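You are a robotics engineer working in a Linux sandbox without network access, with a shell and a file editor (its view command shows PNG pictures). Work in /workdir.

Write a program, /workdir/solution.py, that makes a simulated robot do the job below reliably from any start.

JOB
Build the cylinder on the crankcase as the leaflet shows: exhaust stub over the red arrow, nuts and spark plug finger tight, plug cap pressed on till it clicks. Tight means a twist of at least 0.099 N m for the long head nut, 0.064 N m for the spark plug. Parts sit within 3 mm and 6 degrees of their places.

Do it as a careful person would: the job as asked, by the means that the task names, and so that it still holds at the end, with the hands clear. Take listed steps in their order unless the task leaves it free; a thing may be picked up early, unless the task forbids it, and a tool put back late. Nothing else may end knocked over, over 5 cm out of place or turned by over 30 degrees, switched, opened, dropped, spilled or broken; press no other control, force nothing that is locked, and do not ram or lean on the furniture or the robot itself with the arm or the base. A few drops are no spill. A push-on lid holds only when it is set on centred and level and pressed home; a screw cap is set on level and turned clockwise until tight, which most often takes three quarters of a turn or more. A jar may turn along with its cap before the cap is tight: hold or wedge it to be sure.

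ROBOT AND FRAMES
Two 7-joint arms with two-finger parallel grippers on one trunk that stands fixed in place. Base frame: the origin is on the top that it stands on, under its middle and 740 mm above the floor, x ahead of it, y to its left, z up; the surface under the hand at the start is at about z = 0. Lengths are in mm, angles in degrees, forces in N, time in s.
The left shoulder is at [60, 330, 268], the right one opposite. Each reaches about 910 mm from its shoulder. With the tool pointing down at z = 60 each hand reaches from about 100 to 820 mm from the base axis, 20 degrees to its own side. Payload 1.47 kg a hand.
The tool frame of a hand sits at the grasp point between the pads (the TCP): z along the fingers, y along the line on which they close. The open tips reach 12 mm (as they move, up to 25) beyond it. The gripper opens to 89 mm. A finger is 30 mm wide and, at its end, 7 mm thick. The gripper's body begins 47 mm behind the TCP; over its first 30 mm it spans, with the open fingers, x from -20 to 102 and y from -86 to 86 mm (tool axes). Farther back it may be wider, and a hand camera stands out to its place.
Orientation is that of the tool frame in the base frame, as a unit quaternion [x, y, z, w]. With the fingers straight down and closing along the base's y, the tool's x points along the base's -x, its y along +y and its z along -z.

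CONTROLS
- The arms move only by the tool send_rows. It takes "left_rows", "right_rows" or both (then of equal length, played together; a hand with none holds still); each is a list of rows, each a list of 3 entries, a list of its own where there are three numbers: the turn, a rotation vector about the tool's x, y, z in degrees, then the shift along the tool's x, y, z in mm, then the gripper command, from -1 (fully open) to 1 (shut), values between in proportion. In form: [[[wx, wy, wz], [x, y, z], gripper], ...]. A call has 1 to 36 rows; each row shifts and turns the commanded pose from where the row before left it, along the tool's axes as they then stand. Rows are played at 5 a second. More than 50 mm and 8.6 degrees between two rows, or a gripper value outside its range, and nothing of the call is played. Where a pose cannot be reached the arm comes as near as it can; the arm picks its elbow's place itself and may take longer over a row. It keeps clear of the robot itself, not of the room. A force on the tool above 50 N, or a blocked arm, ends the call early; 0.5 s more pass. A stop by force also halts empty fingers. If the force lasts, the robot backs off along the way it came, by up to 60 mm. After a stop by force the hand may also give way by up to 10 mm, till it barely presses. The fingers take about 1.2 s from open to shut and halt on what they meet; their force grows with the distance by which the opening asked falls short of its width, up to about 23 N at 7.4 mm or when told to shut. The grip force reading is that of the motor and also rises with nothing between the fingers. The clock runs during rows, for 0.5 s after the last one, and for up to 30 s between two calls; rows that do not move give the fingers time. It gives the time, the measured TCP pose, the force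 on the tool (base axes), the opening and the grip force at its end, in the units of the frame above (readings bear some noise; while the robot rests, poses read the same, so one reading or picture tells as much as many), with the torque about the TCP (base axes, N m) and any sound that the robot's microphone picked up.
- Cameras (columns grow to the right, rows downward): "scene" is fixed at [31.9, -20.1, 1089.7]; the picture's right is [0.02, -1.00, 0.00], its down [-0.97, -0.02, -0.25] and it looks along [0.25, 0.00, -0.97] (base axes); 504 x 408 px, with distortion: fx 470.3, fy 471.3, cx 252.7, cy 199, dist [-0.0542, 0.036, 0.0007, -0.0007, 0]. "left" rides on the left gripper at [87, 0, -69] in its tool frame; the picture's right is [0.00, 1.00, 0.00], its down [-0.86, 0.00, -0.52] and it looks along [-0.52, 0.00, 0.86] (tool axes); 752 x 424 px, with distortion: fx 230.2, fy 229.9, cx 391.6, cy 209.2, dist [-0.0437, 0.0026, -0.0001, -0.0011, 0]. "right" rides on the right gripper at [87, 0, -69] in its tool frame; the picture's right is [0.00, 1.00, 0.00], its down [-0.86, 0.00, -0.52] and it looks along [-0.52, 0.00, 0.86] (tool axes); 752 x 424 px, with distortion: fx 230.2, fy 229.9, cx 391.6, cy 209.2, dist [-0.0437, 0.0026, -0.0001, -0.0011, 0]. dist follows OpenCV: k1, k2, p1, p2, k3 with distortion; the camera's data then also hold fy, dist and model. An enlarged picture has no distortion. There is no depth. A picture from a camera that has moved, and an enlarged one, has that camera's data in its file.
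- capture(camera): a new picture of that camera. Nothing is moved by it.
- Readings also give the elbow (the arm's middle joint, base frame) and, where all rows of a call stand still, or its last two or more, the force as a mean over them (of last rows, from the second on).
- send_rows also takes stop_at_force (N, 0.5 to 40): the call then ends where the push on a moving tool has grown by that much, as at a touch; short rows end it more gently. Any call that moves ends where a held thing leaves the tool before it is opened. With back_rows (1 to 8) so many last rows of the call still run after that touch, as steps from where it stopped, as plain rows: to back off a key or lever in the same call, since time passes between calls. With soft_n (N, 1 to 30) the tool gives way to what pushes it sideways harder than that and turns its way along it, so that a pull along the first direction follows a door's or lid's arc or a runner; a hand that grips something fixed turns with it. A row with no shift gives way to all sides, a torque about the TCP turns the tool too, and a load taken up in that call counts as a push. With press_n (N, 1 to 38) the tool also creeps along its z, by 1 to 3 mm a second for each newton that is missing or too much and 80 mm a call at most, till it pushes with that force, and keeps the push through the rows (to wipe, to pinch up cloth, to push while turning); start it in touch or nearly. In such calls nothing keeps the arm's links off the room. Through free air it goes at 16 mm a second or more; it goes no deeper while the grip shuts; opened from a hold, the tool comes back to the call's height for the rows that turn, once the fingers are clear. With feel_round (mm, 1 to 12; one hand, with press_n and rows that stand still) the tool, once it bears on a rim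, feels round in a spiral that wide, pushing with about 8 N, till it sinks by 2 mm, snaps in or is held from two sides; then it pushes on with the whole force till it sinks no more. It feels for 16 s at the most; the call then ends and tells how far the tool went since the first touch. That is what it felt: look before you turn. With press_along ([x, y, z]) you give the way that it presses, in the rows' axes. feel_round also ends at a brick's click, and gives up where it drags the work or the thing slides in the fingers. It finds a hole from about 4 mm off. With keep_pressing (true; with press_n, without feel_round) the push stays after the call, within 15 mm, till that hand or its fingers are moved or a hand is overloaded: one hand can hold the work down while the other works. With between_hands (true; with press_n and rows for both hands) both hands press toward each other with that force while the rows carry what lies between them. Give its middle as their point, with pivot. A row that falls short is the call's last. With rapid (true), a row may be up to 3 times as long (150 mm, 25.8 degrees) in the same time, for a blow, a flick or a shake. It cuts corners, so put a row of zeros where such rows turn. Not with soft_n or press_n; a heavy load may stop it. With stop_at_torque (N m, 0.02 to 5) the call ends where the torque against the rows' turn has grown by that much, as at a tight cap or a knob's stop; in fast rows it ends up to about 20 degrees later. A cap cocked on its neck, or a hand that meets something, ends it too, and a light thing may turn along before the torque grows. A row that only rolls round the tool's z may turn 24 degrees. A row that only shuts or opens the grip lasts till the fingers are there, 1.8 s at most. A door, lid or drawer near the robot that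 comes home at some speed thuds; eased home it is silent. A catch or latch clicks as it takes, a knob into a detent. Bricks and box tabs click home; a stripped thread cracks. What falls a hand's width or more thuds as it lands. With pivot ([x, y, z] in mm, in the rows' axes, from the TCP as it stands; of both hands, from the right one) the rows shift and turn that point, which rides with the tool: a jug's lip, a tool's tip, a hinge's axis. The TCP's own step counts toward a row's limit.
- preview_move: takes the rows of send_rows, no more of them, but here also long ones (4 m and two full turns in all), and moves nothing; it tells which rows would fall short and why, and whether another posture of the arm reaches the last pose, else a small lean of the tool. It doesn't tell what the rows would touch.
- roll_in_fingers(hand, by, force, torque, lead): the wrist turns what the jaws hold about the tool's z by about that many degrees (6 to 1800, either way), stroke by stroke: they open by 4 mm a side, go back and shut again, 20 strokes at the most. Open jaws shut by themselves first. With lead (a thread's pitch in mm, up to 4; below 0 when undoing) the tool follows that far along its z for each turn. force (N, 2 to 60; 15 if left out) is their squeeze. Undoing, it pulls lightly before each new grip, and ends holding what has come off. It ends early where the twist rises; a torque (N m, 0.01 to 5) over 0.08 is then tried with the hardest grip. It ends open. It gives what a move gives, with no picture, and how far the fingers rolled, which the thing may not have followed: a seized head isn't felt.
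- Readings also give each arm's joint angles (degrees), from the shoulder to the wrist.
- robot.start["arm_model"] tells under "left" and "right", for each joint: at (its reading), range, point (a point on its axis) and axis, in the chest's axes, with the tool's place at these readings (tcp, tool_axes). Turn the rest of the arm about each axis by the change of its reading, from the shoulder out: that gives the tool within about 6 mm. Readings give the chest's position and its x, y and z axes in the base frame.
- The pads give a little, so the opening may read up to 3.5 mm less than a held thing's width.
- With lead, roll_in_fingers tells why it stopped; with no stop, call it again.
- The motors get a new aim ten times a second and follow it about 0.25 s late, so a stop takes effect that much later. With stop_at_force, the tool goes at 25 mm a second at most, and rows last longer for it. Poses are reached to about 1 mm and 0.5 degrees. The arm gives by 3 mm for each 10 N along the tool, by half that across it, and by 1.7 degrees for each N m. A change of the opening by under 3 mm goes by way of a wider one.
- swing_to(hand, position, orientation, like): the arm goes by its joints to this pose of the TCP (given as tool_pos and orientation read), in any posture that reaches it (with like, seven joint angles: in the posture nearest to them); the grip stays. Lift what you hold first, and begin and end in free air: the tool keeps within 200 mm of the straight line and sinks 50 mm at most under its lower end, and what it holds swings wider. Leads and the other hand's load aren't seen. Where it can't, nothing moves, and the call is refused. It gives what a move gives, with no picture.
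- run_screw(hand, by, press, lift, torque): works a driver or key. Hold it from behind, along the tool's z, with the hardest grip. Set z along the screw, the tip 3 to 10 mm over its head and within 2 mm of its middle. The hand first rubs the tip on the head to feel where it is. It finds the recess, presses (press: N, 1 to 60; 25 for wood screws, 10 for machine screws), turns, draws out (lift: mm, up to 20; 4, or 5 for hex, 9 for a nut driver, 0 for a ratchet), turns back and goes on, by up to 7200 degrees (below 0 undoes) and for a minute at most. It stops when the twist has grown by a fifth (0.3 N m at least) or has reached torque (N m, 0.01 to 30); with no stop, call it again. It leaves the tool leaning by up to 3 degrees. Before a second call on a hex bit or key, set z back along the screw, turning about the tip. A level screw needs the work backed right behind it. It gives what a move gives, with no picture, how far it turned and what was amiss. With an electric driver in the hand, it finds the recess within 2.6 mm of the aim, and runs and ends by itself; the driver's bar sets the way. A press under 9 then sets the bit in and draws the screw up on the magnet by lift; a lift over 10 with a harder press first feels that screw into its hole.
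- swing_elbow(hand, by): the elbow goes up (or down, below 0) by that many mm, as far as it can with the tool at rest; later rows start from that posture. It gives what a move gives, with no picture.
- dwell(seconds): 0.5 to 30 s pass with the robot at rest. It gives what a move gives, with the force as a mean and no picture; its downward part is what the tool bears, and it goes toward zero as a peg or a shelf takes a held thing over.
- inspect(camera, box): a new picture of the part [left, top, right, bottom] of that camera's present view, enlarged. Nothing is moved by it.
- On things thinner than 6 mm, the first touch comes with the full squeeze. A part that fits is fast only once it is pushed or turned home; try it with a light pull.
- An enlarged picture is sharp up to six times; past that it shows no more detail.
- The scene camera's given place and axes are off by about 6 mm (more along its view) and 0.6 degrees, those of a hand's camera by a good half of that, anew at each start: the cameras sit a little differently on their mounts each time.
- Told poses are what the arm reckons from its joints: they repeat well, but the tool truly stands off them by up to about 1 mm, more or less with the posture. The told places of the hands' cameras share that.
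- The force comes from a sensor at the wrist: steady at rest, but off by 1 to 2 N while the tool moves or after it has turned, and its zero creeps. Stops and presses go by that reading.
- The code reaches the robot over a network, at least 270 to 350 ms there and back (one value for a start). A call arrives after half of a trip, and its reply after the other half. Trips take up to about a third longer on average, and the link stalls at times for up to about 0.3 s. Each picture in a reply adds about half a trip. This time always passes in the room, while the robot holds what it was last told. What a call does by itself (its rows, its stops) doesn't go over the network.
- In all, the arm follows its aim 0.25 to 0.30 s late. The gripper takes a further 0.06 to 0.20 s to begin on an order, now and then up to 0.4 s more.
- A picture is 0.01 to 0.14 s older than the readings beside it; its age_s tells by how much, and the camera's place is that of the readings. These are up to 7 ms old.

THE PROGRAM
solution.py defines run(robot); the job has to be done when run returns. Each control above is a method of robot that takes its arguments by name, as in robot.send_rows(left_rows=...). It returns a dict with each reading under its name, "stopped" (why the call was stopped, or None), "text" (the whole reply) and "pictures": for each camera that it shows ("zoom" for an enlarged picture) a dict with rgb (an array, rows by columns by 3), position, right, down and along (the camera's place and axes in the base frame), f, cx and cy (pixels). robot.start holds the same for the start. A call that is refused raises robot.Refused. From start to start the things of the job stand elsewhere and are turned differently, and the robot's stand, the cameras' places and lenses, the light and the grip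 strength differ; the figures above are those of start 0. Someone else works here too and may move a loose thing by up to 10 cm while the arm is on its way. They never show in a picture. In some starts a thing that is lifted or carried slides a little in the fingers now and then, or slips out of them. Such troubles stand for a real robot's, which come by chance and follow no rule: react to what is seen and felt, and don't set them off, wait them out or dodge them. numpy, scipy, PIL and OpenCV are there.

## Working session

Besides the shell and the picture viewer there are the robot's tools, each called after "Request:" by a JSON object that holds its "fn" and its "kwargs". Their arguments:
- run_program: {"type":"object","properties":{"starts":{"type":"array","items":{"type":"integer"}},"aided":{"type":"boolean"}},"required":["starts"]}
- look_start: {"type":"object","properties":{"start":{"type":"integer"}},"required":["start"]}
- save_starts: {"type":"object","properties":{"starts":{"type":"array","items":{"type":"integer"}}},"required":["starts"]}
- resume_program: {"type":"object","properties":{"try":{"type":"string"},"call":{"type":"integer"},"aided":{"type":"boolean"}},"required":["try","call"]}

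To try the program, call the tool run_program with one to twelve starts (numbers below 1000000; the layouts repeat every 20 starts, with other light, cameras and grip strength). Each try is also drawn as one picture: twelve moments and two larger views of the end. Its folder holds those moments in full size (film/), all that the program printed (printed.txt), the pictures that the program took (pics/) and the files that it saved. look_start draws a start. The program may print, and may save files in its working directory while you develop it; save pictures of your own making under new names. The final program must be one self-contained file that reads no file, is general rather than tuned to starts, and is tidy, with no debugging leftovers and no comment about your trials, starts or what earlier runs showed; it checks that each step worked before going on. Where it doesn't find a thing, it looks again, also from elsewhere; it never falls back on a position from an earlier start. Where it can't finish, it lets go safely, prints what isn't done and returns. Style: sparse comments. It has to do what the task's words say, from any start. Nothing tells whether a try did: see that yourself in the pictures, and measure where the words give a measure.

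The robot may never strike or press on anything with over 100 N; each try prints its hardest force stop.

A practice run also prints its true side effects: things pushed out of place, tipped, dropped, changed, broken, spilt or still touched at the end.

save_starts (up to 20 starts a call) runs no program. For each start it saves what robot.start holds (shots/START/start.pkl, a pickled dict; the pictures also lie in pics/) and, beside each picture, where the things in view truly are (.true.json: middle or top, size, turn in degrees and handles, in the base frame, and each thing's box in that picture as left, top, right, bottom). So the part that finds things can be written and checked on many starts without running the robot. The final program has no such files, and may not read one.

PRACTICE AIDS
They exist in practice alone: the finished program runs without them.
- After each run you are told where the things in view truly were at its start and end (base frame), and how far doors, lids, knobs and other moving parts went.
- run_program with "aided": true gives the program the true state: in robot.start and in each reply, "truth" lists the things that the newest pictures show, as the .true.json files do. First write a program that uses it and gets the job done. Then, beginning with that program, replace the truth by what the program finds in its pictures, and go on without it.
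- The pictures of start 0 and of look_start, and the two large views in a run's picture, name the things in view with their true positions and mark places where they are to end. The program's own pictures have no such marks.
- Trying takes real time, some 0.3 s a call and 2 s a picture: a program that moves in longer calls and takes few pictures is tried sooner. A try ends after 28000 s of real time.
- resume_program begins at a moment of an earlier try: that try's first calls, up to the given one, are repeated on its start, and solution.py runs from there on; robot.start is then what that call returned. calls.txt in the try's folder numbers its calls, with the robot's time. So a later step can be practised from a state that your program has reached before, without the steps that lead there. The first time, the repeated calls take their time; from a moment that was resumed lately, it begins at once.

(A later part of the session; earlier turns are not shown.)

```bash
cd /workdir && ls dev src runs && wc -l src/*.py
```

```text
dev:
all.sh
barrels.pkl
base0.py
build.py
debug.py
e1.py
e2.py
e3.py
ed.py
exp.py
lib.py
m.py
mo0.pkl
mo1.pkl
mock.py
mont.py
mounts.pkl
only_survey.py
scan.py
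scene0.pkl
scene1.pkl
scene14.pkl
scene16.pkl
scene17.pkl
scene3.pkl
scene7.pkl
scene8.pkl
state4.py
t1.py
t2.py
t3.py
t4.py
t5.py
t6.py
t7.py
t8.py
t9.py
top.py
truth.py
v.py

runs:
002_start1
003_start0
004_start0
005_start0
006_start16
006_start17
006_start7
006_start9
007_start0
008_start0
009_start4
010_start4
011_start4
012_start36
013_start20
013_start21
013_start23
013_start27
013_start28
013_start29
013_start31
013_start33
013_start34
013_start35
013_start37
013_start39

src:
10_geom.py
20_models.py
30_vision.py
40_arm.py
50_parts.py
60_scene.py
70_plan.py
80_job.py
  229 src/10_geom.py
   70 src/20_models.py
  256 src/30_vision.py
  218 src/40_arm.py
  120 src/50_parts.py
  138 src/60_scene.py
  149 src/70_plan.py
  383 src/80_job.py
 1563 total
```

```bash
cd /workdir && cat src/80_job.py
```

```text
# The job.

PITCH = 1.25
NUDGES = np.c_[np.vstack([np.zeros((2, 2)), ring(1.1, 5), ring(2.2, 7)]), np.zeros(14)]


class Job:
    def __init__(self, robot):
        self.robot = robot
        self.arms = [Arm(robot, 'left'), Arm(robot, 'right')]
        self.active, self.scene = self.arms[0], None

    def use(self, arm):
        """One arm works while the other waits, turned to the rear."""
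        if arm is not self.active:
            self.rise()
            for mover, T in ((self.active, self.active.beside), (self.active, self.active.behind),
                             (arm, arm.beside), (arm, arm.lookout)):
                mover.swing(T)
            self.active = arm

    def rise(self):
        if self.active.place[2] < 330:
            self.travel(self.active, hand_down([370, self.active.outward * 210, 340], 0))

    def travel(self, arm, goal):
        self.use(arm)
        arm.move(*route(self.scene, arm, goal))

    # Looking.

    def survey(self):
        left, right = self.arms
        right.swing(right.beside)
        right.swing(right.behind)
        left.swing(left.lookout)
        views = []
        for arm in left, right:
            self.use(arm)
            arm.send([arm.row()])
            wide = arm.picture()
            arm.balance = wide.balance = white_balance(wide.rgb)
            self.gauge_camera(arm, self.scene.case if self.scene else self.find_crankcase(arm, wide))
            self.scene = self.scene or Scene(arm.case)
            arm.move(*arm.arc(arm.aim, arm.lookout))
            views.append(arm.picture())
            self.scene.leaflet = LEAFLET.at(find_leaflet(views, self.scene.case)).plain()
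            self.scene.scan(views[-1], arm.look)
        self.search(lambda: not any(self.scene.missing(kind) > 0 for kind in STEPS), self.viewpoints()[2:])

    def find_crankcase(self, arm, wide):
        for place in [370, 0, 400], [300, -150, 400], None:
            for point in wide.spots('green', 170, PLATE_TOP, Shape())[:3]:
                guesses = [pose([*point[:2], 0], Z * yaw) for yaw in range(-90, 90, 6)]
                score, T = locate(wide, CRANKCASE, guesses, 64, 4, FLAT, 2)
                T = refine(wide, CRANKCASE, T, FREE)
                if match(wide, CRANKCASE, T) > LIKELY:
                    return pose([*T[:2, 3], 0], Z * heading(T[:3, 0]))
            if place:
                arm.move(hand_down(place, 0))
                wide = arm.picture()
        raise Trouble('the crankcase was not found')

    def gauge_camera(self, arm, case):
        """Looks at the crankcase from three sides, which tells its place and how the camera sits."""
        for turns in (-105, 0, 105), (130, 25, -80), (-130, -25, 80):
            views = []
            for turn in turns:
                T = hand_down(apply(case, 240 * Z), heading(case[:3, 3] - arm.shoulder) + arm.outward * turn)
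                arm.move(*arm.arc(arm.aim, T), T, T)
                views.append(arm.look(apply(case, 105 * Z), 95))
            mount, case, miss = calibrate(views, case)
            if miss < 1.2:
                arm.mount, arm.case = mount, case
                return
        raise Trouble('the views of the crankcase do not agree')

    def viewpoints(self):
        stands = (390, 210, 0), (260, 90, 0), (270, 130, -130), (330, 400, 0), (470, 60, 60)
        arms = sorted(self.arms, key=lambda arm: arm is not self.active)
        views = [[(arm, hand_down([x, arm.outward * y, 400 if k == 0 else 350], arm.outward * facing))
                  for k, (x, y, facing) in enumerate(stands)] for arm in arms]
        return [views[0][0], views[1][0], *views[0][1:], *views[1][1:]]

    def search(self, found, viewpoints):
        for arm, T in viewpoints:
            if found():
                return
            self.use(arm)
            arm.set_opening(OPEN)
            self.travel(arm, T)
            self.scene.scan(arm.picture(), arm.look)

    def choose(self, kind):
        scene = self.scene
        self.search(lambda: scene.loose(kind), self.viewpoints())
        if not scene.loose(kind):
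            scene.parts = []
            self.search(lambda: not any(scene.missing(other) > 0 for other in STEPS), self.viewpoints())
        if not scene.loose(kind):
            raise Missing(f'a {kind.name} was not found')
        part = min(scene.loose(kind), key=lambda p: (p.tries, kind.lies(p.pose), norm(p.centre - self.active.place)))
        part.tries += 1
        return part

    def examine(self, arm, part):
        kind = part.kind

        def sight():
            view = arm.look(part.centre, kind.radius + 16)
            view.cover += self.scene.engine
            score, T = self.scene.recognise(view, kind, part.centre, part.pose)
            if score < LIKELY:
                self.scene.parts.remove(part)
                raise Trouble(f'the {kind.name} is not where it was seen')
            part.pose = T
            return view, T

        view, T = sight()
        if kind.lies(T):
            things, hand = self.scene.things(), np.vstack(hand_points(round(arm.gap), 10))
            sides = [arm.aim @ pose(Y * way) for way in (70, -70, 40, -40)]
            self.travel(arm, max(sides, key=lambda S: things.clearance(apply(S, hand))
                                 - 100 * (arm.posture(S) is None)))
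            other, U = sight()
            if kind.reversible and T[:3, 2] @ U[:3, 2] < 0:
                U = U @ pose(2 * kind.middle, 180 * X)
            foot, top = (crossing([view, other], [apply(T, end), apply(U, end)]) for end in (0 * Z, 2 * kind.middle))
            if abs(norm(top - foot) - kind.height) < 2.5:
                axis = (top - foot) * [1, 1, abs(top[2] - foot[2]) > 2.5]
                part.pose = kind.centred(pointed(U, axis), (foot + top) / 2)

    def gauge_hold(self, arm):
        """Sees how the part sits in the fingers."""
        kind = arm.load.kind
        arm.check_hold()
        view = arm.look(apply(arm.tool @ arm.held, kind.middle), kind.radius + 8)
        T, axes = arm.tool @ arm.held, pointed(arm.tool, -Z)[:3, :3]
        loose = FREE if kind.large else kind.slack((9, 9, 9, 0.001, 9, 9))
        firm = refine(view, kind.shape, T, loose if kind.large else kind.slack(FLAT), 1.5, axes)
        score = match(view, kind.shape, firm)
        fits = [refine(view, kind.shape, firm, loose, 1.5, axes)]
        if score < SURE:
            centre = apply(T, kind.middle)
            swept = [sweep(view, kind.shape, kind.centred(spin(axes[:, 1], tip) @ T, centre), 12, 1.5, axes.T[::2])
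                     for tip in range(-32, 33, 8)]
            swept.sort(key=lambda found: -found[0])
            fits += [refine(view, kind.shape, U, loose, 2, axes) for _, U in swept[:3]]
        slid, U = best_of((match(view, kind.shape, U), U) for U in fits)
        if max(score, slid) > 0.4:
            arm.held = inv(arm.tool) @ (U if slid > score + 0.1 else firm)

    def seen_at(self, arm, kind, goal):
        view = arm.look(apply(goal, kind.middle), kind.radius + 12)
        view.cover += self.scene.engine
        slack = kind.slack(FREE if kind.large else (1, 1, 0.001, 0.001, 0.001, 30))
        yaws = range(0, 60, 15) if kind.period == 60 else [0]
        score, T = locate(view, kind.shape, [goal @ spin(Z, yaw) for yaw in yaws], 1, 1, slack, 2)
        miss = np.linalg.norm(apply(T, kind.skin) - apply(goal, kind.skin), axis=1).max() if kind.large \
            else apart(T, goal)[0]
        return score > 0.45 and miss < (2.5 if kind.large else 1.4)

    def check(self, arm, kind, goal):
        if self.seen_at(arm, kind, goal):
            return True
        away = heading(goal[:3, 3] - arm.shoulder)
        for turn in -100, 20, 130:
            self.travel(arm, hand_down([*goal[:2, 3], arm.aim[2, 3]], away + turn))
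            if self.seen_at(arm, kind, goal):
                return True
        return False

    # Taking and putting down.

    def approach(self, part, seat):
        plan = plan_grasp(self.scene, self.arms, self.active, part, seat)
        for _ in range(3):
            self.use(plan.arm)
            plan.arm.set_opening(plan.grip.opening)
            self.travel(plan.arm, plan.way[0])
            self.examine(plan.arm, part)
            plan = plan_grasp(self.scene, self.arms, self.active, part, seat)
            if plan.arm is self.active and np.all(np.less(apart(plan.way[0], plan.arm.aim), (100, 50))):
                break
        plan.arm.set_opening(plan.grip.opening)
        if np.any(np.greater(apart(plan.way[0], plan.arm.aim), (6, 4))):
            self.travel(plan.arm, plan.way[0])
        return plan

    def grasp(self, part, plan):
        arm, grip, (hover, back, T) = plan.arm, plan.grip, plan.way
        self.scene.failed.append((arm.side, T))
        arm.way_out = back, hover
        if not arm.feel(back, T, force=4) and apart(arm.tool, T)[0] > 2.5:
            raise Trouble(f'the fingers met something on their way to the {part.kind.name}')
        arm.held = inv(arm.tool) @ part.pose
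        arm.held[1] = inv(grip.hand)[1]
        arm.held[:3, :3] = inv(grip.hand)[:3, :3]
        arm.open_to(0)
        if abs(arm.gap - grip.width) > 2.6:
            raise Trouble(f'the fingers missed the {part.kind.name}')
        self.scene.failed.pop()
        self.scene.parts.remove(part)
        arm.load, arm.width = part, arm.gap
        arm.withdraw()
        arm.check_hold()

    def put_down(self, arm, goal):
        part, T = arm.load, goal @ inv(arm.held)
        opening = min(OPEN, round(arm.width) + 9)
        hover, back, _ = way_in(T, opening)
        rise = ABOVE_ALL - apply(goal, part.kind.skin)[:, 2].min()
        self.travel(arm, shifted(T, Z * max(rise, hover[2, 3] - T[2, 3])))
        arm.way_out = arm.aim,
        arm.feel(shifted(T, -1.5 * Z), force=3)
        arm.check_hold()
        if arm.place[2] > T[2, 3] + 12:
            raise Trouble(f'there was no room to put the {part.kind.name} down')
        part.pose = shifted(goal, Z * (self.scene.levels(goal[:3, 3], 0)[0] + rise - ABOVE_ALL))
        if part.kind.reversible and tilt_of(goal) > 150:
            part.pose = part.pose @ pose(2 * part.kind.middle, 180 * X)
        self.scene.parts.append(part)
        arm.load, arm.way_out = None, way_in(arm.aim, opening)[1::-1]
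        arm.open_to(opening)
        arm.withdraw()

    def take(self, kind, seat):
        """Ends with a part in a hand, held so that it can go on its seat."""
        part = self.choose(kind)
        for _ in range(5):
            plan = self.approach(part, seat)
            self.grasp(part, plan)
            if plan.grip.use == 'fit':
                return plan.arm, plan.goal
            self.put_down(plan.arm, plan.goal)
        raise Trouble(f'the {kind.name} would not stand')

    def recover(self):
        """Draws the hand back, and puts down what it holds."""
        arm = self.active
        if arm.load and not arm.holding():
            arm.load = None
        if not arm.load and arm.grip > 0.95:
            arm.open_to(arm.gap + 7)
        if arm.way_out:
            arm.feel(*arm.way_out, force=15)
            arm.way_out = ()
        if arm.load:
            part = arm.load
            grip = Grip(inv(arm.held), round(arm.width), min(OPEN, round(arm.width) + 9), 0,
                        'shift' if part.kind.lies(part.pose) else 'stand')
            _, goal = spot_for(self.scene, self.scene.things(), arm, part, grip, self.scene.free_spots(part))
            self.put_down(arm, part.pose if goal is None or part.kind.height < 2 else goal)

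    # Fitting.

    def lower(self, arm, goal):
        """Guides the held part down over its studs, or into its hole."""
        kind = arm.load.kind
        mouth, through, end, force = kind.fitting

        def at(height, nudge=0):
            return shifted(placed(goal, [*goal[:2, 3], height]), nudge) @ inv(arm.held)

        def foot():
            return (arm.tool @ arm.held)[2, 3]

        top = self.scene.engine.bounds[:, 1, 2].max() + 20
        self.travel(arm, at(top))
        for attempt, nudge in enumerate(NUDGES):
            if attempt % 3 < 2:
                self.gauge_hold(arm)
            arm.way_out = at(top),
            if attempt:
                arm.move(shifted(arm.aim, 3 * Z), at(foot() + 3, nudge), step=3)
            arm.feel(at(max(foot() - 6, min(foot(), mouth + 8)), nudge), at(end, nudge), force=force)
            arm.check_hold()
            if foot() < through:
                return
            if foot() > mouth + 1.5:
                sight = unit(arm.held[:3, 3] - arm.camera[:3, 3])
                arm.held = shifted(arm.held, sight * min(foot() - mouth, 6) / sight[2])
        raise Trouble(f'the {kind.name} would not go on')

    def screw(self, arm, kind, goal):
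        """Spins the part most of the way down, then has the wrist tighten it."""
        strokes, torque = THREADS[kind]
        axis, width = pose(goal[:3, 3]), kind.pinch.width
        first = 60 + (150 - arm.wound) % 60
        arm.move(*(axis @ pose(-Z * share, -Z * first * share) @ inv(axis) @ arm.aim
                   for share in np.linspace(0, 1, int(first / 8) + 2)[1:]))
        arm.load = None
        arm.set_opening(width + 8)
        height = max(goal[2, 3] + kind.pinch.heights[0] + tip_reach(width) + 5, arm.aim[2, 3] - 2)
        centred = hand_down([*goal[:2, 3], height], heading(arm.aim[:3, 0]))
        rows, back = [arm.row()] + arm.rows([centred], 4), 60 * round((arm.wound + 150) / 60)
        arm.way_out = shifted(centred, 45 * Z),
        for _ in range(strokes):
            rows += [arm.row(-Z * back / 13)] * 13
            arm.set_opening(0)
            arm.send(rows + [arm.row()])
            if abs(arm.gap - width) > 2.6:
                raise Trouble(f'the {kind.name} left its thread')
            if not arm.send([arm.row(Z * 300 / 13, Z * PITCH * 300 / 360 / 13)] * 13, stop_at_torque=0.09):
                break
            arm.set_opening(width + 8)
            rows, back = [arm.row(), arm.row(shift=-Z * PITCH * 300 / 360)], 300
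        for _ in range(4):
            reply = arm.read(self.robot.roll_in_fingers(hand=arm.side, by=1800, lead=PITCH, torque=torque))
            arm.aim, arm.way_out = arm.tool, (shifted(arm.tool, 45 * Z),)
            arm.set_opening(arm.gap)
            if 'torque asked' in (reply['stopped'] or ''):
                return
        raise Trouble(f'the {kind.name} did not come tight')

    def press(self, arm):
        """Pushes the cap until it clicks: first in the grip, then with the fingertips."""
        for way in 8, 6:
            if not arm.heard_click:
                arm.send(arm.rows([shifted(arm.aim, -Z * way)] * 2, 1.5))
        if not arm.heard_click:
            top = arm.case @ cap.seats[0] @ pose(2 * cap.middle)
            T = hand_down(top[:3, 3] + Z * tip_reach(0), heading(arm.aim[:3, 0]))
            arm.load, arm.aim = None, arm.tool
            arm.open_to(cap.pinch.openings[-1])
            arm.move(shifted(T, 15 * Z), step=15)
            arm.open_to(0)
            arm.feel(shifted(T, -3 * Z), force=4)
            arm.send([arm.row()] * 12, press_n=35)
        arm.move(arm.tool, step=4)

    def fit(self, kind, seat):
        arm, goal = self.take(kind, seat)
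        arm.heard_click = False
        self.lower(arm, goal)
        if kind in THREADS:
            self.screw(arm, kind, goal)
        else:
            if kind is cap:
                self.press(arm)
            arm.load = None
            arm.open_to(kind.pinch.openings[-1])
        top = max(self.scene.engine.bounds[:, 1, 2].max(), goal[2, 3] + kind.height)
        arm.way_out = placed(arm.aim, [*arm.aim[:2, 3], top + 45]),
        arm.withdraw()
        if not self.check(arm, kind, goal) or (kind is cap and not arm.heard_click):
            raise Trouble(f'the {kind.name} is not on its seat')
        self.scene.add(kind, seat)

    def step(self, kind, seat):
        for _ in range(7):
            try:
                return self.fit(kind, seat)
            except (Trouble, self.robot.Refused) as trouble:
                print(f'{trouble}; trying again')
                self.recover()
        raise Trouble(f'the {kind.name} could not be fitted')

    def build(self):
        self.survey()
        for kind in STEPS:
            for seat in kind.seats:
                self.step(kind, seat)


def run(robot):
    job = Job(robot)
    try:
        job.build()
        print('The cylinder is built.')
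    except (Trouble, Missing, robot.Refused) as trouble:
        done = job.scene.done if job.scene else []
        rest = [f'{len(kind.seats) - done.count(kind)} x {kind.name}' for kind in STEPS
                if done.count(kind) < len(kind.seats)]
        print(f'Stopped: {trouble}. Not done: {", ".join(rest)}.')
    try:
        if job.scene:
            job.recover()
            job.rise()
    except (Trouble, robot.Refused) as trouble:
        print(f'The hand could not be drawn back: {trouble}.')
```

```bash
cd /workdir && cat src/10_geom.py src/20_models.py
```

```text
"""Builds the cylinder on the crankcase with two arms and their hand cameras."""
from collections import namedtuple
from functools import cached_property, lru_cache

import cv2
import numpy as np
from scipy.optimize import least_squares
from scipy.spatial.transform import Rotation

X, Y, Z = np.eye(3)


# Geometry. A pose is a 4 x 4 matrix; lengths are in mm, angles in degrees.

def unit(v):
    v = np.asarray(v, float)
    return v / np.maximum(np.linalg.norm(v, axis=-1, keepdims=True), 1e-9)


def norm(v):
    return float(np.linalg.norm(v))


def wrap(angle, period=360):
    return (angle + period / 2) % period - period / 2


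def ramp(value, none, full):
    return np.clip((value - none) / (full - none), 0, 1)


def best_of(found):
    return max(found, key=lambda pair: pair[0])


def pose(place=(0, 0, 0), turn=(0, 0, 0)):
    T = np.eye(4)
    T[:3, :3] = Rotation.from_rotvec(np.radians(turn)).as_matrix()
    T[:3, 3] = place
    return T


def spin(axis, angle):
    return pose(turn=axis * angle)


def placed(T, place):
    T = T.copy()
    T[:3, 3] = place
    return T


def shifted(T, by):
    return placed(T, T[:3, 3] + by)


def apply(T, points):
    return np.asarray(points, float) @ T[:3, :3].T + T[:3, 3]


def inv(T):
    return np.linalg.inv(T)


def turn_of(T):
    return Rotation.from_matrix(T[:3, :3]).as_rotvec(degrees=True)


def heading(v):
    return float(np.degrees(np.arctan2(v[1], v[0])))


def angle_between(a, b):
    return float(np.degrees(np.arccos(np.clip(unit(a) @ unit(b), -1, 1))))


def tilt_of(T):
    return angle_between(T[:3, 2], Z)


def pointed(T, axis=Z):
    """T, turned the shortest way until its z lies along the axis."""
    return placed(spin(unit(np.cross(T[:3, 2], axis)), angle_between(T[:3, 2], axis)) @ T, T[:3, 3])


def apart(A, B):
    return norm((A - B)[:3, 3]), norm(turn_of(inv(A) @ B))


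def between(A, B, share):
    return placed(A @ pose(turn=turn_of(inv(A) @ B) * share), A[:3, 3] + (B - A)[:3, 3] * share)


def stepped(poses, step, turn):
    way = [poses[0]]
    for A, B in zip(poses, poses[1:]):
        count = int(max(np.divide(apart(A, B), (step, turn)))) + 1
        way += [between(A, B, (k + 1) / count) for k in range(count)]
    return way


def hand_down(place, facing, lean=0):
    """Tool pose with the camera on the side given by facing; lean lifts that side."""
    return pose(place) @ spin(Z, facing) @ spin(X, 180) @ spin(Y, lean)


def ring(radius, sides=32):
    a = np.arange(sides) * 2 * np.pi / sides
    return radius * np.c_[np.cos(a), np.sin(a)]


def lattice(*lines):
    return np.stack(np.meshgrid(*lines, indexing='ij'), -1).astype(float)


def oblong(hx, hy, corner=0):
    a = np.radians(np.linspace(0, 90, 6 if corner else 1))
    return np.vstack([np.c_[sx * (hx - corner) + corner * np.cos(a + k * np.pi / 2),
                            sy * (hy - corner) + corner * np.sin(a + k * np.pi / 2)]
                      for k, (sx, sy) in enumerate(((1, 1), (-1, 1), (-1, -1), (1, -1)))])


class Shape:
    """Convex solids, and edges as rows of (start, end, normal, other normal)."""

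    def __init__(self, solids=(), edges=np.zeros((0, 4, 3)), sharp=np.zeros(0, bool)):
        self.solids, self.edges, self.sharp = list(solids), edges, sharp
        self.samples = {}

    def __add__(self, other):
        return Shape(self.solids + other.solids, np.vstack([self.edges, other.edges]),
                     np.r_[self.sharp, other.sharp])

    def at(self, T):
        R = T[:3, :3].T
        solids = [(apply(T, corners), normals @ R, offsets + normals @ R @ T[:3, 3])
                  for corners, normals, offsets in self.solids]
        edges = self.edges @ R
        edges[:, :2] += T[:3, 3]
        return Shape(solids, edges, self.sharp)

    def copies(self, places):
        return sum((self.at(pose([x, y, 0])) for x, y in places), Shape())

    def plain(self):
        return Shape(self.solids)

    def corners(self):
        return np.vstack([solid[0] for solid in self.solids])

    def hides(self, points, eye):
        hidden = np.zeros(len(points), bool)
        rays = unit(eye - points)
        length = np.linalg.norm(eye - points, axis=1)
        for _, normals, offsets in self.solids:
            slope = rays @ normals.T + 1e-9
            t = (offsets - 0.08 - points @ normals.T) / slope
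            enter = np.where(slope < 0, t, 0).max(1).clip(0)
            hidden |= enter < np.minimum(np.where(slope > 0, t, 1e9).min(1), length)
        return hidden

    @cached_property
    def bounds(self):
        return np.array([[corners.min(0), corners.max(0)] for corners, _, _ in self.solids]).reshape(-1, 2, 3)

    def clearance(self, points, enough=15.0):
        low, high = self.bounds[:, 0] - enough, self.bounds[:, 1] + enough
        for k in np.flatnonzero(((low < points.max(0)) & (high > points.min(0))).all(1)):
            near = points[((points > low[k]) & (points < high[k])).all(1)]
            if len(near):
                _, normals, offsets = self.solids[k]
                enough = min(enough, (near @ normals.T - offsets).max(1).min())
        return enough

    def tops(self, places):
        tops = np.zeros(len(places))
        for top, (_, normals, offsets) in zip(self.bounds[:, 1, 2], self.solids):
            inside = (np.c_[places, np.full(len(places), top - 0.01)] @ normals.T <= offsets).all(1)
            tops[inside] = np.maximum(tops[inside], top)
        return tops

    def outline(self, eye, step):
        """Points and tangents of the edges that show from eye."""
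        if step not in self.samples:
            along = self.edges[:, 1] - self.edges[:, 0]
            ends = np.r_[0, np.cumsum(np.linalg.norm(along, axis=1))]
            s = np.arange(step / 2, ends[-1], step)
            k = np.searchsorted(ends, s) - 1
            tangents = unit(along)[k]
            self.samples[step] = k, self.edges[k, 0] + tangents * (s - ends[k])[:, None], tangents
        k, points, tangents = self.samples[step]
        front = np.einsum('ijk,ik->ij', self.edges[:, 2:], eye - self.edges[:, 0]) > 0
        shows = np.where(self.sharp, front.any(1), front[:, 0] != front[:, 1])[k]
        shows[shows] = ~self.hides(points[shows], eye)
        return points[shows], tangents[shows]


def prism(section, low, high, taper=1.0, rim=True):
    n = len(section)
    a, b = np.c_[section, np.full(n, low)], np.c_[section * taper, np.full(n, high)]
    a2, b2 = np.roll(a, -1, 0), np.roll(b, -1, 0)
    side, up = unit(np.cross(a2 - a, b - a)), np.tile(Z, (n, 1))
    edges = np.vstack([np.stack([a, a2, side, -up], 1), np.stack([b, b2, side, up], 1),
                       np.stack([a, b, side, np.roll(side, 1, 0)], 1)])
    solid = np.vstack([a, b]), np.vstack([side, Z, -Z]), np.r_[(side * a).sum(1), high, -low]
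    return Shape([solid], edges, np.repeat([rim, rim, n <= 6], n))


def box(x0, x1, y0, y1, z0, z1):
    return prism(np.array([[x1, y1], [x0, y1], [x0, y0], [x1, y0]], float), z0, z1)


def lathe(*profile):
    """A turned part from (height, radius) pairs; only its steps count as sharp."""
    shape = Shape()
    for k, ((z0, r0), (z1, r1)) in enumerate(zip(profile, profile[1:])):
        if z1 > z0:
            piece = prism(ring(r0), z0, z1, r1 / r0)
            piece.sharp[:32] = k == 0 or profile[k - 1][0] == z0
            piece.sharp[32:64] = k + 2 == len(profile) or profile[k + 2][0] == z1
            shape += piece
    return shape


def drawn(loop, height, normal=Z, closed=True):
    a = np.c_[loop, np.full(len(loop), height)]
    n = np.tile(normal, (len(a), 1))
    edges = np.stack([a, np.roll(a, -1, 0), n, n], 1)[:len(a) - (not closed)]
    return Shape((), edges, np.ones(len(edges), bool))


# The things of the job. The crankcase's frame lies on the table, its arrow pointing along -x.

STUDS = np.array([[-29, 29], [29, -29], [29, 29], [-29, -29]], float)
BOARD_TOP, PLATE_TOP, DECK, STUD_TOP = 10.0, 20.0, 72.0, 176.0
ARROW = np.array([[-57, 15], [-70, 0], [-57, -15]], float)

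PLATE = prism(oblong(72, 70), BOARD_TOP, PLATE_TOP) + drawn(ARROW, PLATE_TOP + 0.3)
STUD = lathe((DECK, 4), (STUD_TOP - 1.5, 4), (STUD_TOP, 2.6)) + prism(ring(4.1), 159.9, 160.1)
CASTING = (STUD.copies(STUDS)
           + prism(oblong(55, 46), PLATE_TOP, 30).plain()
           + prism(oblong(50, 40), 30, 64, np.array([0.8, 1])).plain()
           + box(-14, 14, -64, 64, 26, 52).plain()
           + prism(oblong(40, 40, 11), 64, DECK).plain() + drawn(oblong(40, 40, 11), DECK)
           + drawn(ring(23), DECK) + drawn(ring(6.2), DECK).copies(STUDS[:2])
           + lathe((DECK, 20), (103, 20), (107, 17)))
CRANKCASE = PLATE + CASTING
BOARD = (box(-88, 180, -390, 390, 0, BOARD_TOP)
         + box(-15, 15, -3.8, 3.8, 0, 17).copies([(-40, -130 - 55 * k) for k in range(4)])
         + box(-32, 32, -2.5, 2.5, 0, 17).copies(lattice([-17, 110], [288, 322]).reshape(-1, 2)))
HOLDERS = (box(81, 111, -261, -231, 0, 23) + prism(ring(3.5, 8), 0, 16).copies([(95, -133), (95, -187)])
           + prism(ring(6, 8), 0, 21).copies([(95, -310)]))
LEAFLET = prism(np.array([[-2.0, 0], [200, 0], [149, 265], [-2, 5]]), -210, 210).at(spin(X, 90))
TABLE = box(-300, 1000, -1000, 1000, -100, 0)
MAST = box(-40, 76, -29, 29, 78, 104) + prism(ring(53, 12), 0, 80) + box(-75, 10, -18, 18, 100, 900)
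ROBOT = MAST + (prism(ring(68, 16), 0, 14) + prism(ring(54, 16), 0, 200)
                + prism(ring(70, 16), 200, 340)).copies([(60, 330), (60, -330)])


def eared_ring():
    a = np.radians(np.linspace(-90, 90, 13))
    b = np.radians(np.linspace(16.9, 73.1, 8))
    quarter = np.vstack([np.c_[41 + 9 * np.cos(a), 9 * np.sin(a)], 31 * np.c_[np.cos(b), np.sin(b)]])
    return np.vstack([quarter @ spin(Z, -45 - 90 * k)[:2, :2] for k in range(4)])


def bore(radius, low, high):
    return drawn(ring(radius), high) + drawn(ring(radius), low, -Z)


def head_fins():
    half = Shape()
    for y, x0, x1 in ((4, 18, 42.5), (-4, 18, 42.5), (11.7, 15.3, 42.5), (-11.7, 15.3, 42.5),
                      (20, -21, 21), (27.4, -19, 19), (35, -20, 20), (42, -26.5, 26.5)):
        half += box(x0, x1, y - 1, y + 1, 11.7, 23).plain()
        half += drawn(oblong((x1 - x0) / 2, 1) + [(x0 + x1) / 2, y], 23)
    return half + half.at(spin(Z, 180))


DOWEL = lathe((0.1, 5.2), (13.9, 5.2)) + bore(4.4, 0, 14)
WASHER = lathe((0, 8), (1.6, 8)).plain() + bore(8, 0, 1.6) + bore(4.3, 0, 1.6)
NUT = prism(ring(7.2, 6), 0.1, 19.9) + bore(3.7, 0, 20)
PLUG = (lathe((0, 6.7), (11, 6.7), (11, 9.9), (13, 9.9), (13.1, 9.2), (16.8, 9.2))
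        + prism(ring(11.9, 6), 16.8, 25.4)
        + lathe((25.4, 9.6), (27.8, 9.4), (27.8, 6), (54, 5.9), (54, 2.4), (58, 2.4), (60, 3.15), (64, 2.2)))
CAP = (lathe((0, 10.4), (11.9, 10.4), (12.3, 9.5), (12.3, 9.5), (39.6, 9.5), (41.5, 10.3), (47.4, 9.5),
             (50.5, 6.5), (50.5, 6.5), (55.6, 6.5)) + drawn(ring(3.4), 55.6))
BASE_GASKET = (prism(oblong(40, 40, 11), 0, 1).plain() + drawn(oblong(40, 40, 11), 1)
               + drawn(ring(23), 1) + drawn(ring(6.2), 1).copies(STUDS))
HEAD_GASKET = ((prism(ring(31), 0, 1) + prism(ring(9), 0, 1).copies(STUDS)).plain()
               + drawn(eared_ring(), 1) + drawn(ring(20.8), 1) + drawn(ring(4.7), 1).copies(STUDS))
STUB = lathe((42, 14), (52, 14), (52, 16), (60, 16)) + drawn(ring(10.8), 60)
STUB = STUB.at(pose([0, 0, 25.4], -90 * Y))
FINS = ((prism(oblong(40, 40, 12.5), 0, 42, 45 / 40) + prism(oblong(45, 45, 14), 42, 66)).plain()
        + drawn(oblong(44.8, 44.8, 14), 66) + drawn(ring(20.3), 66) + drawn(ring(27), 66)
        + (drawn(ring(5.9), 66) + drawn(ring(8.1), 66)).copies(STUDS))
BARREL = FINS + STUB
HEAD = (prism(oblong(43.7, 43.7, 13.7), 0, 11.7) + drawn(ring(7.5), 11.7) + head_fins()
        + (prism(ring(9.8), 11.7, 24) + drawn(ring(4.5), 24)).copies(STUDS))
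```

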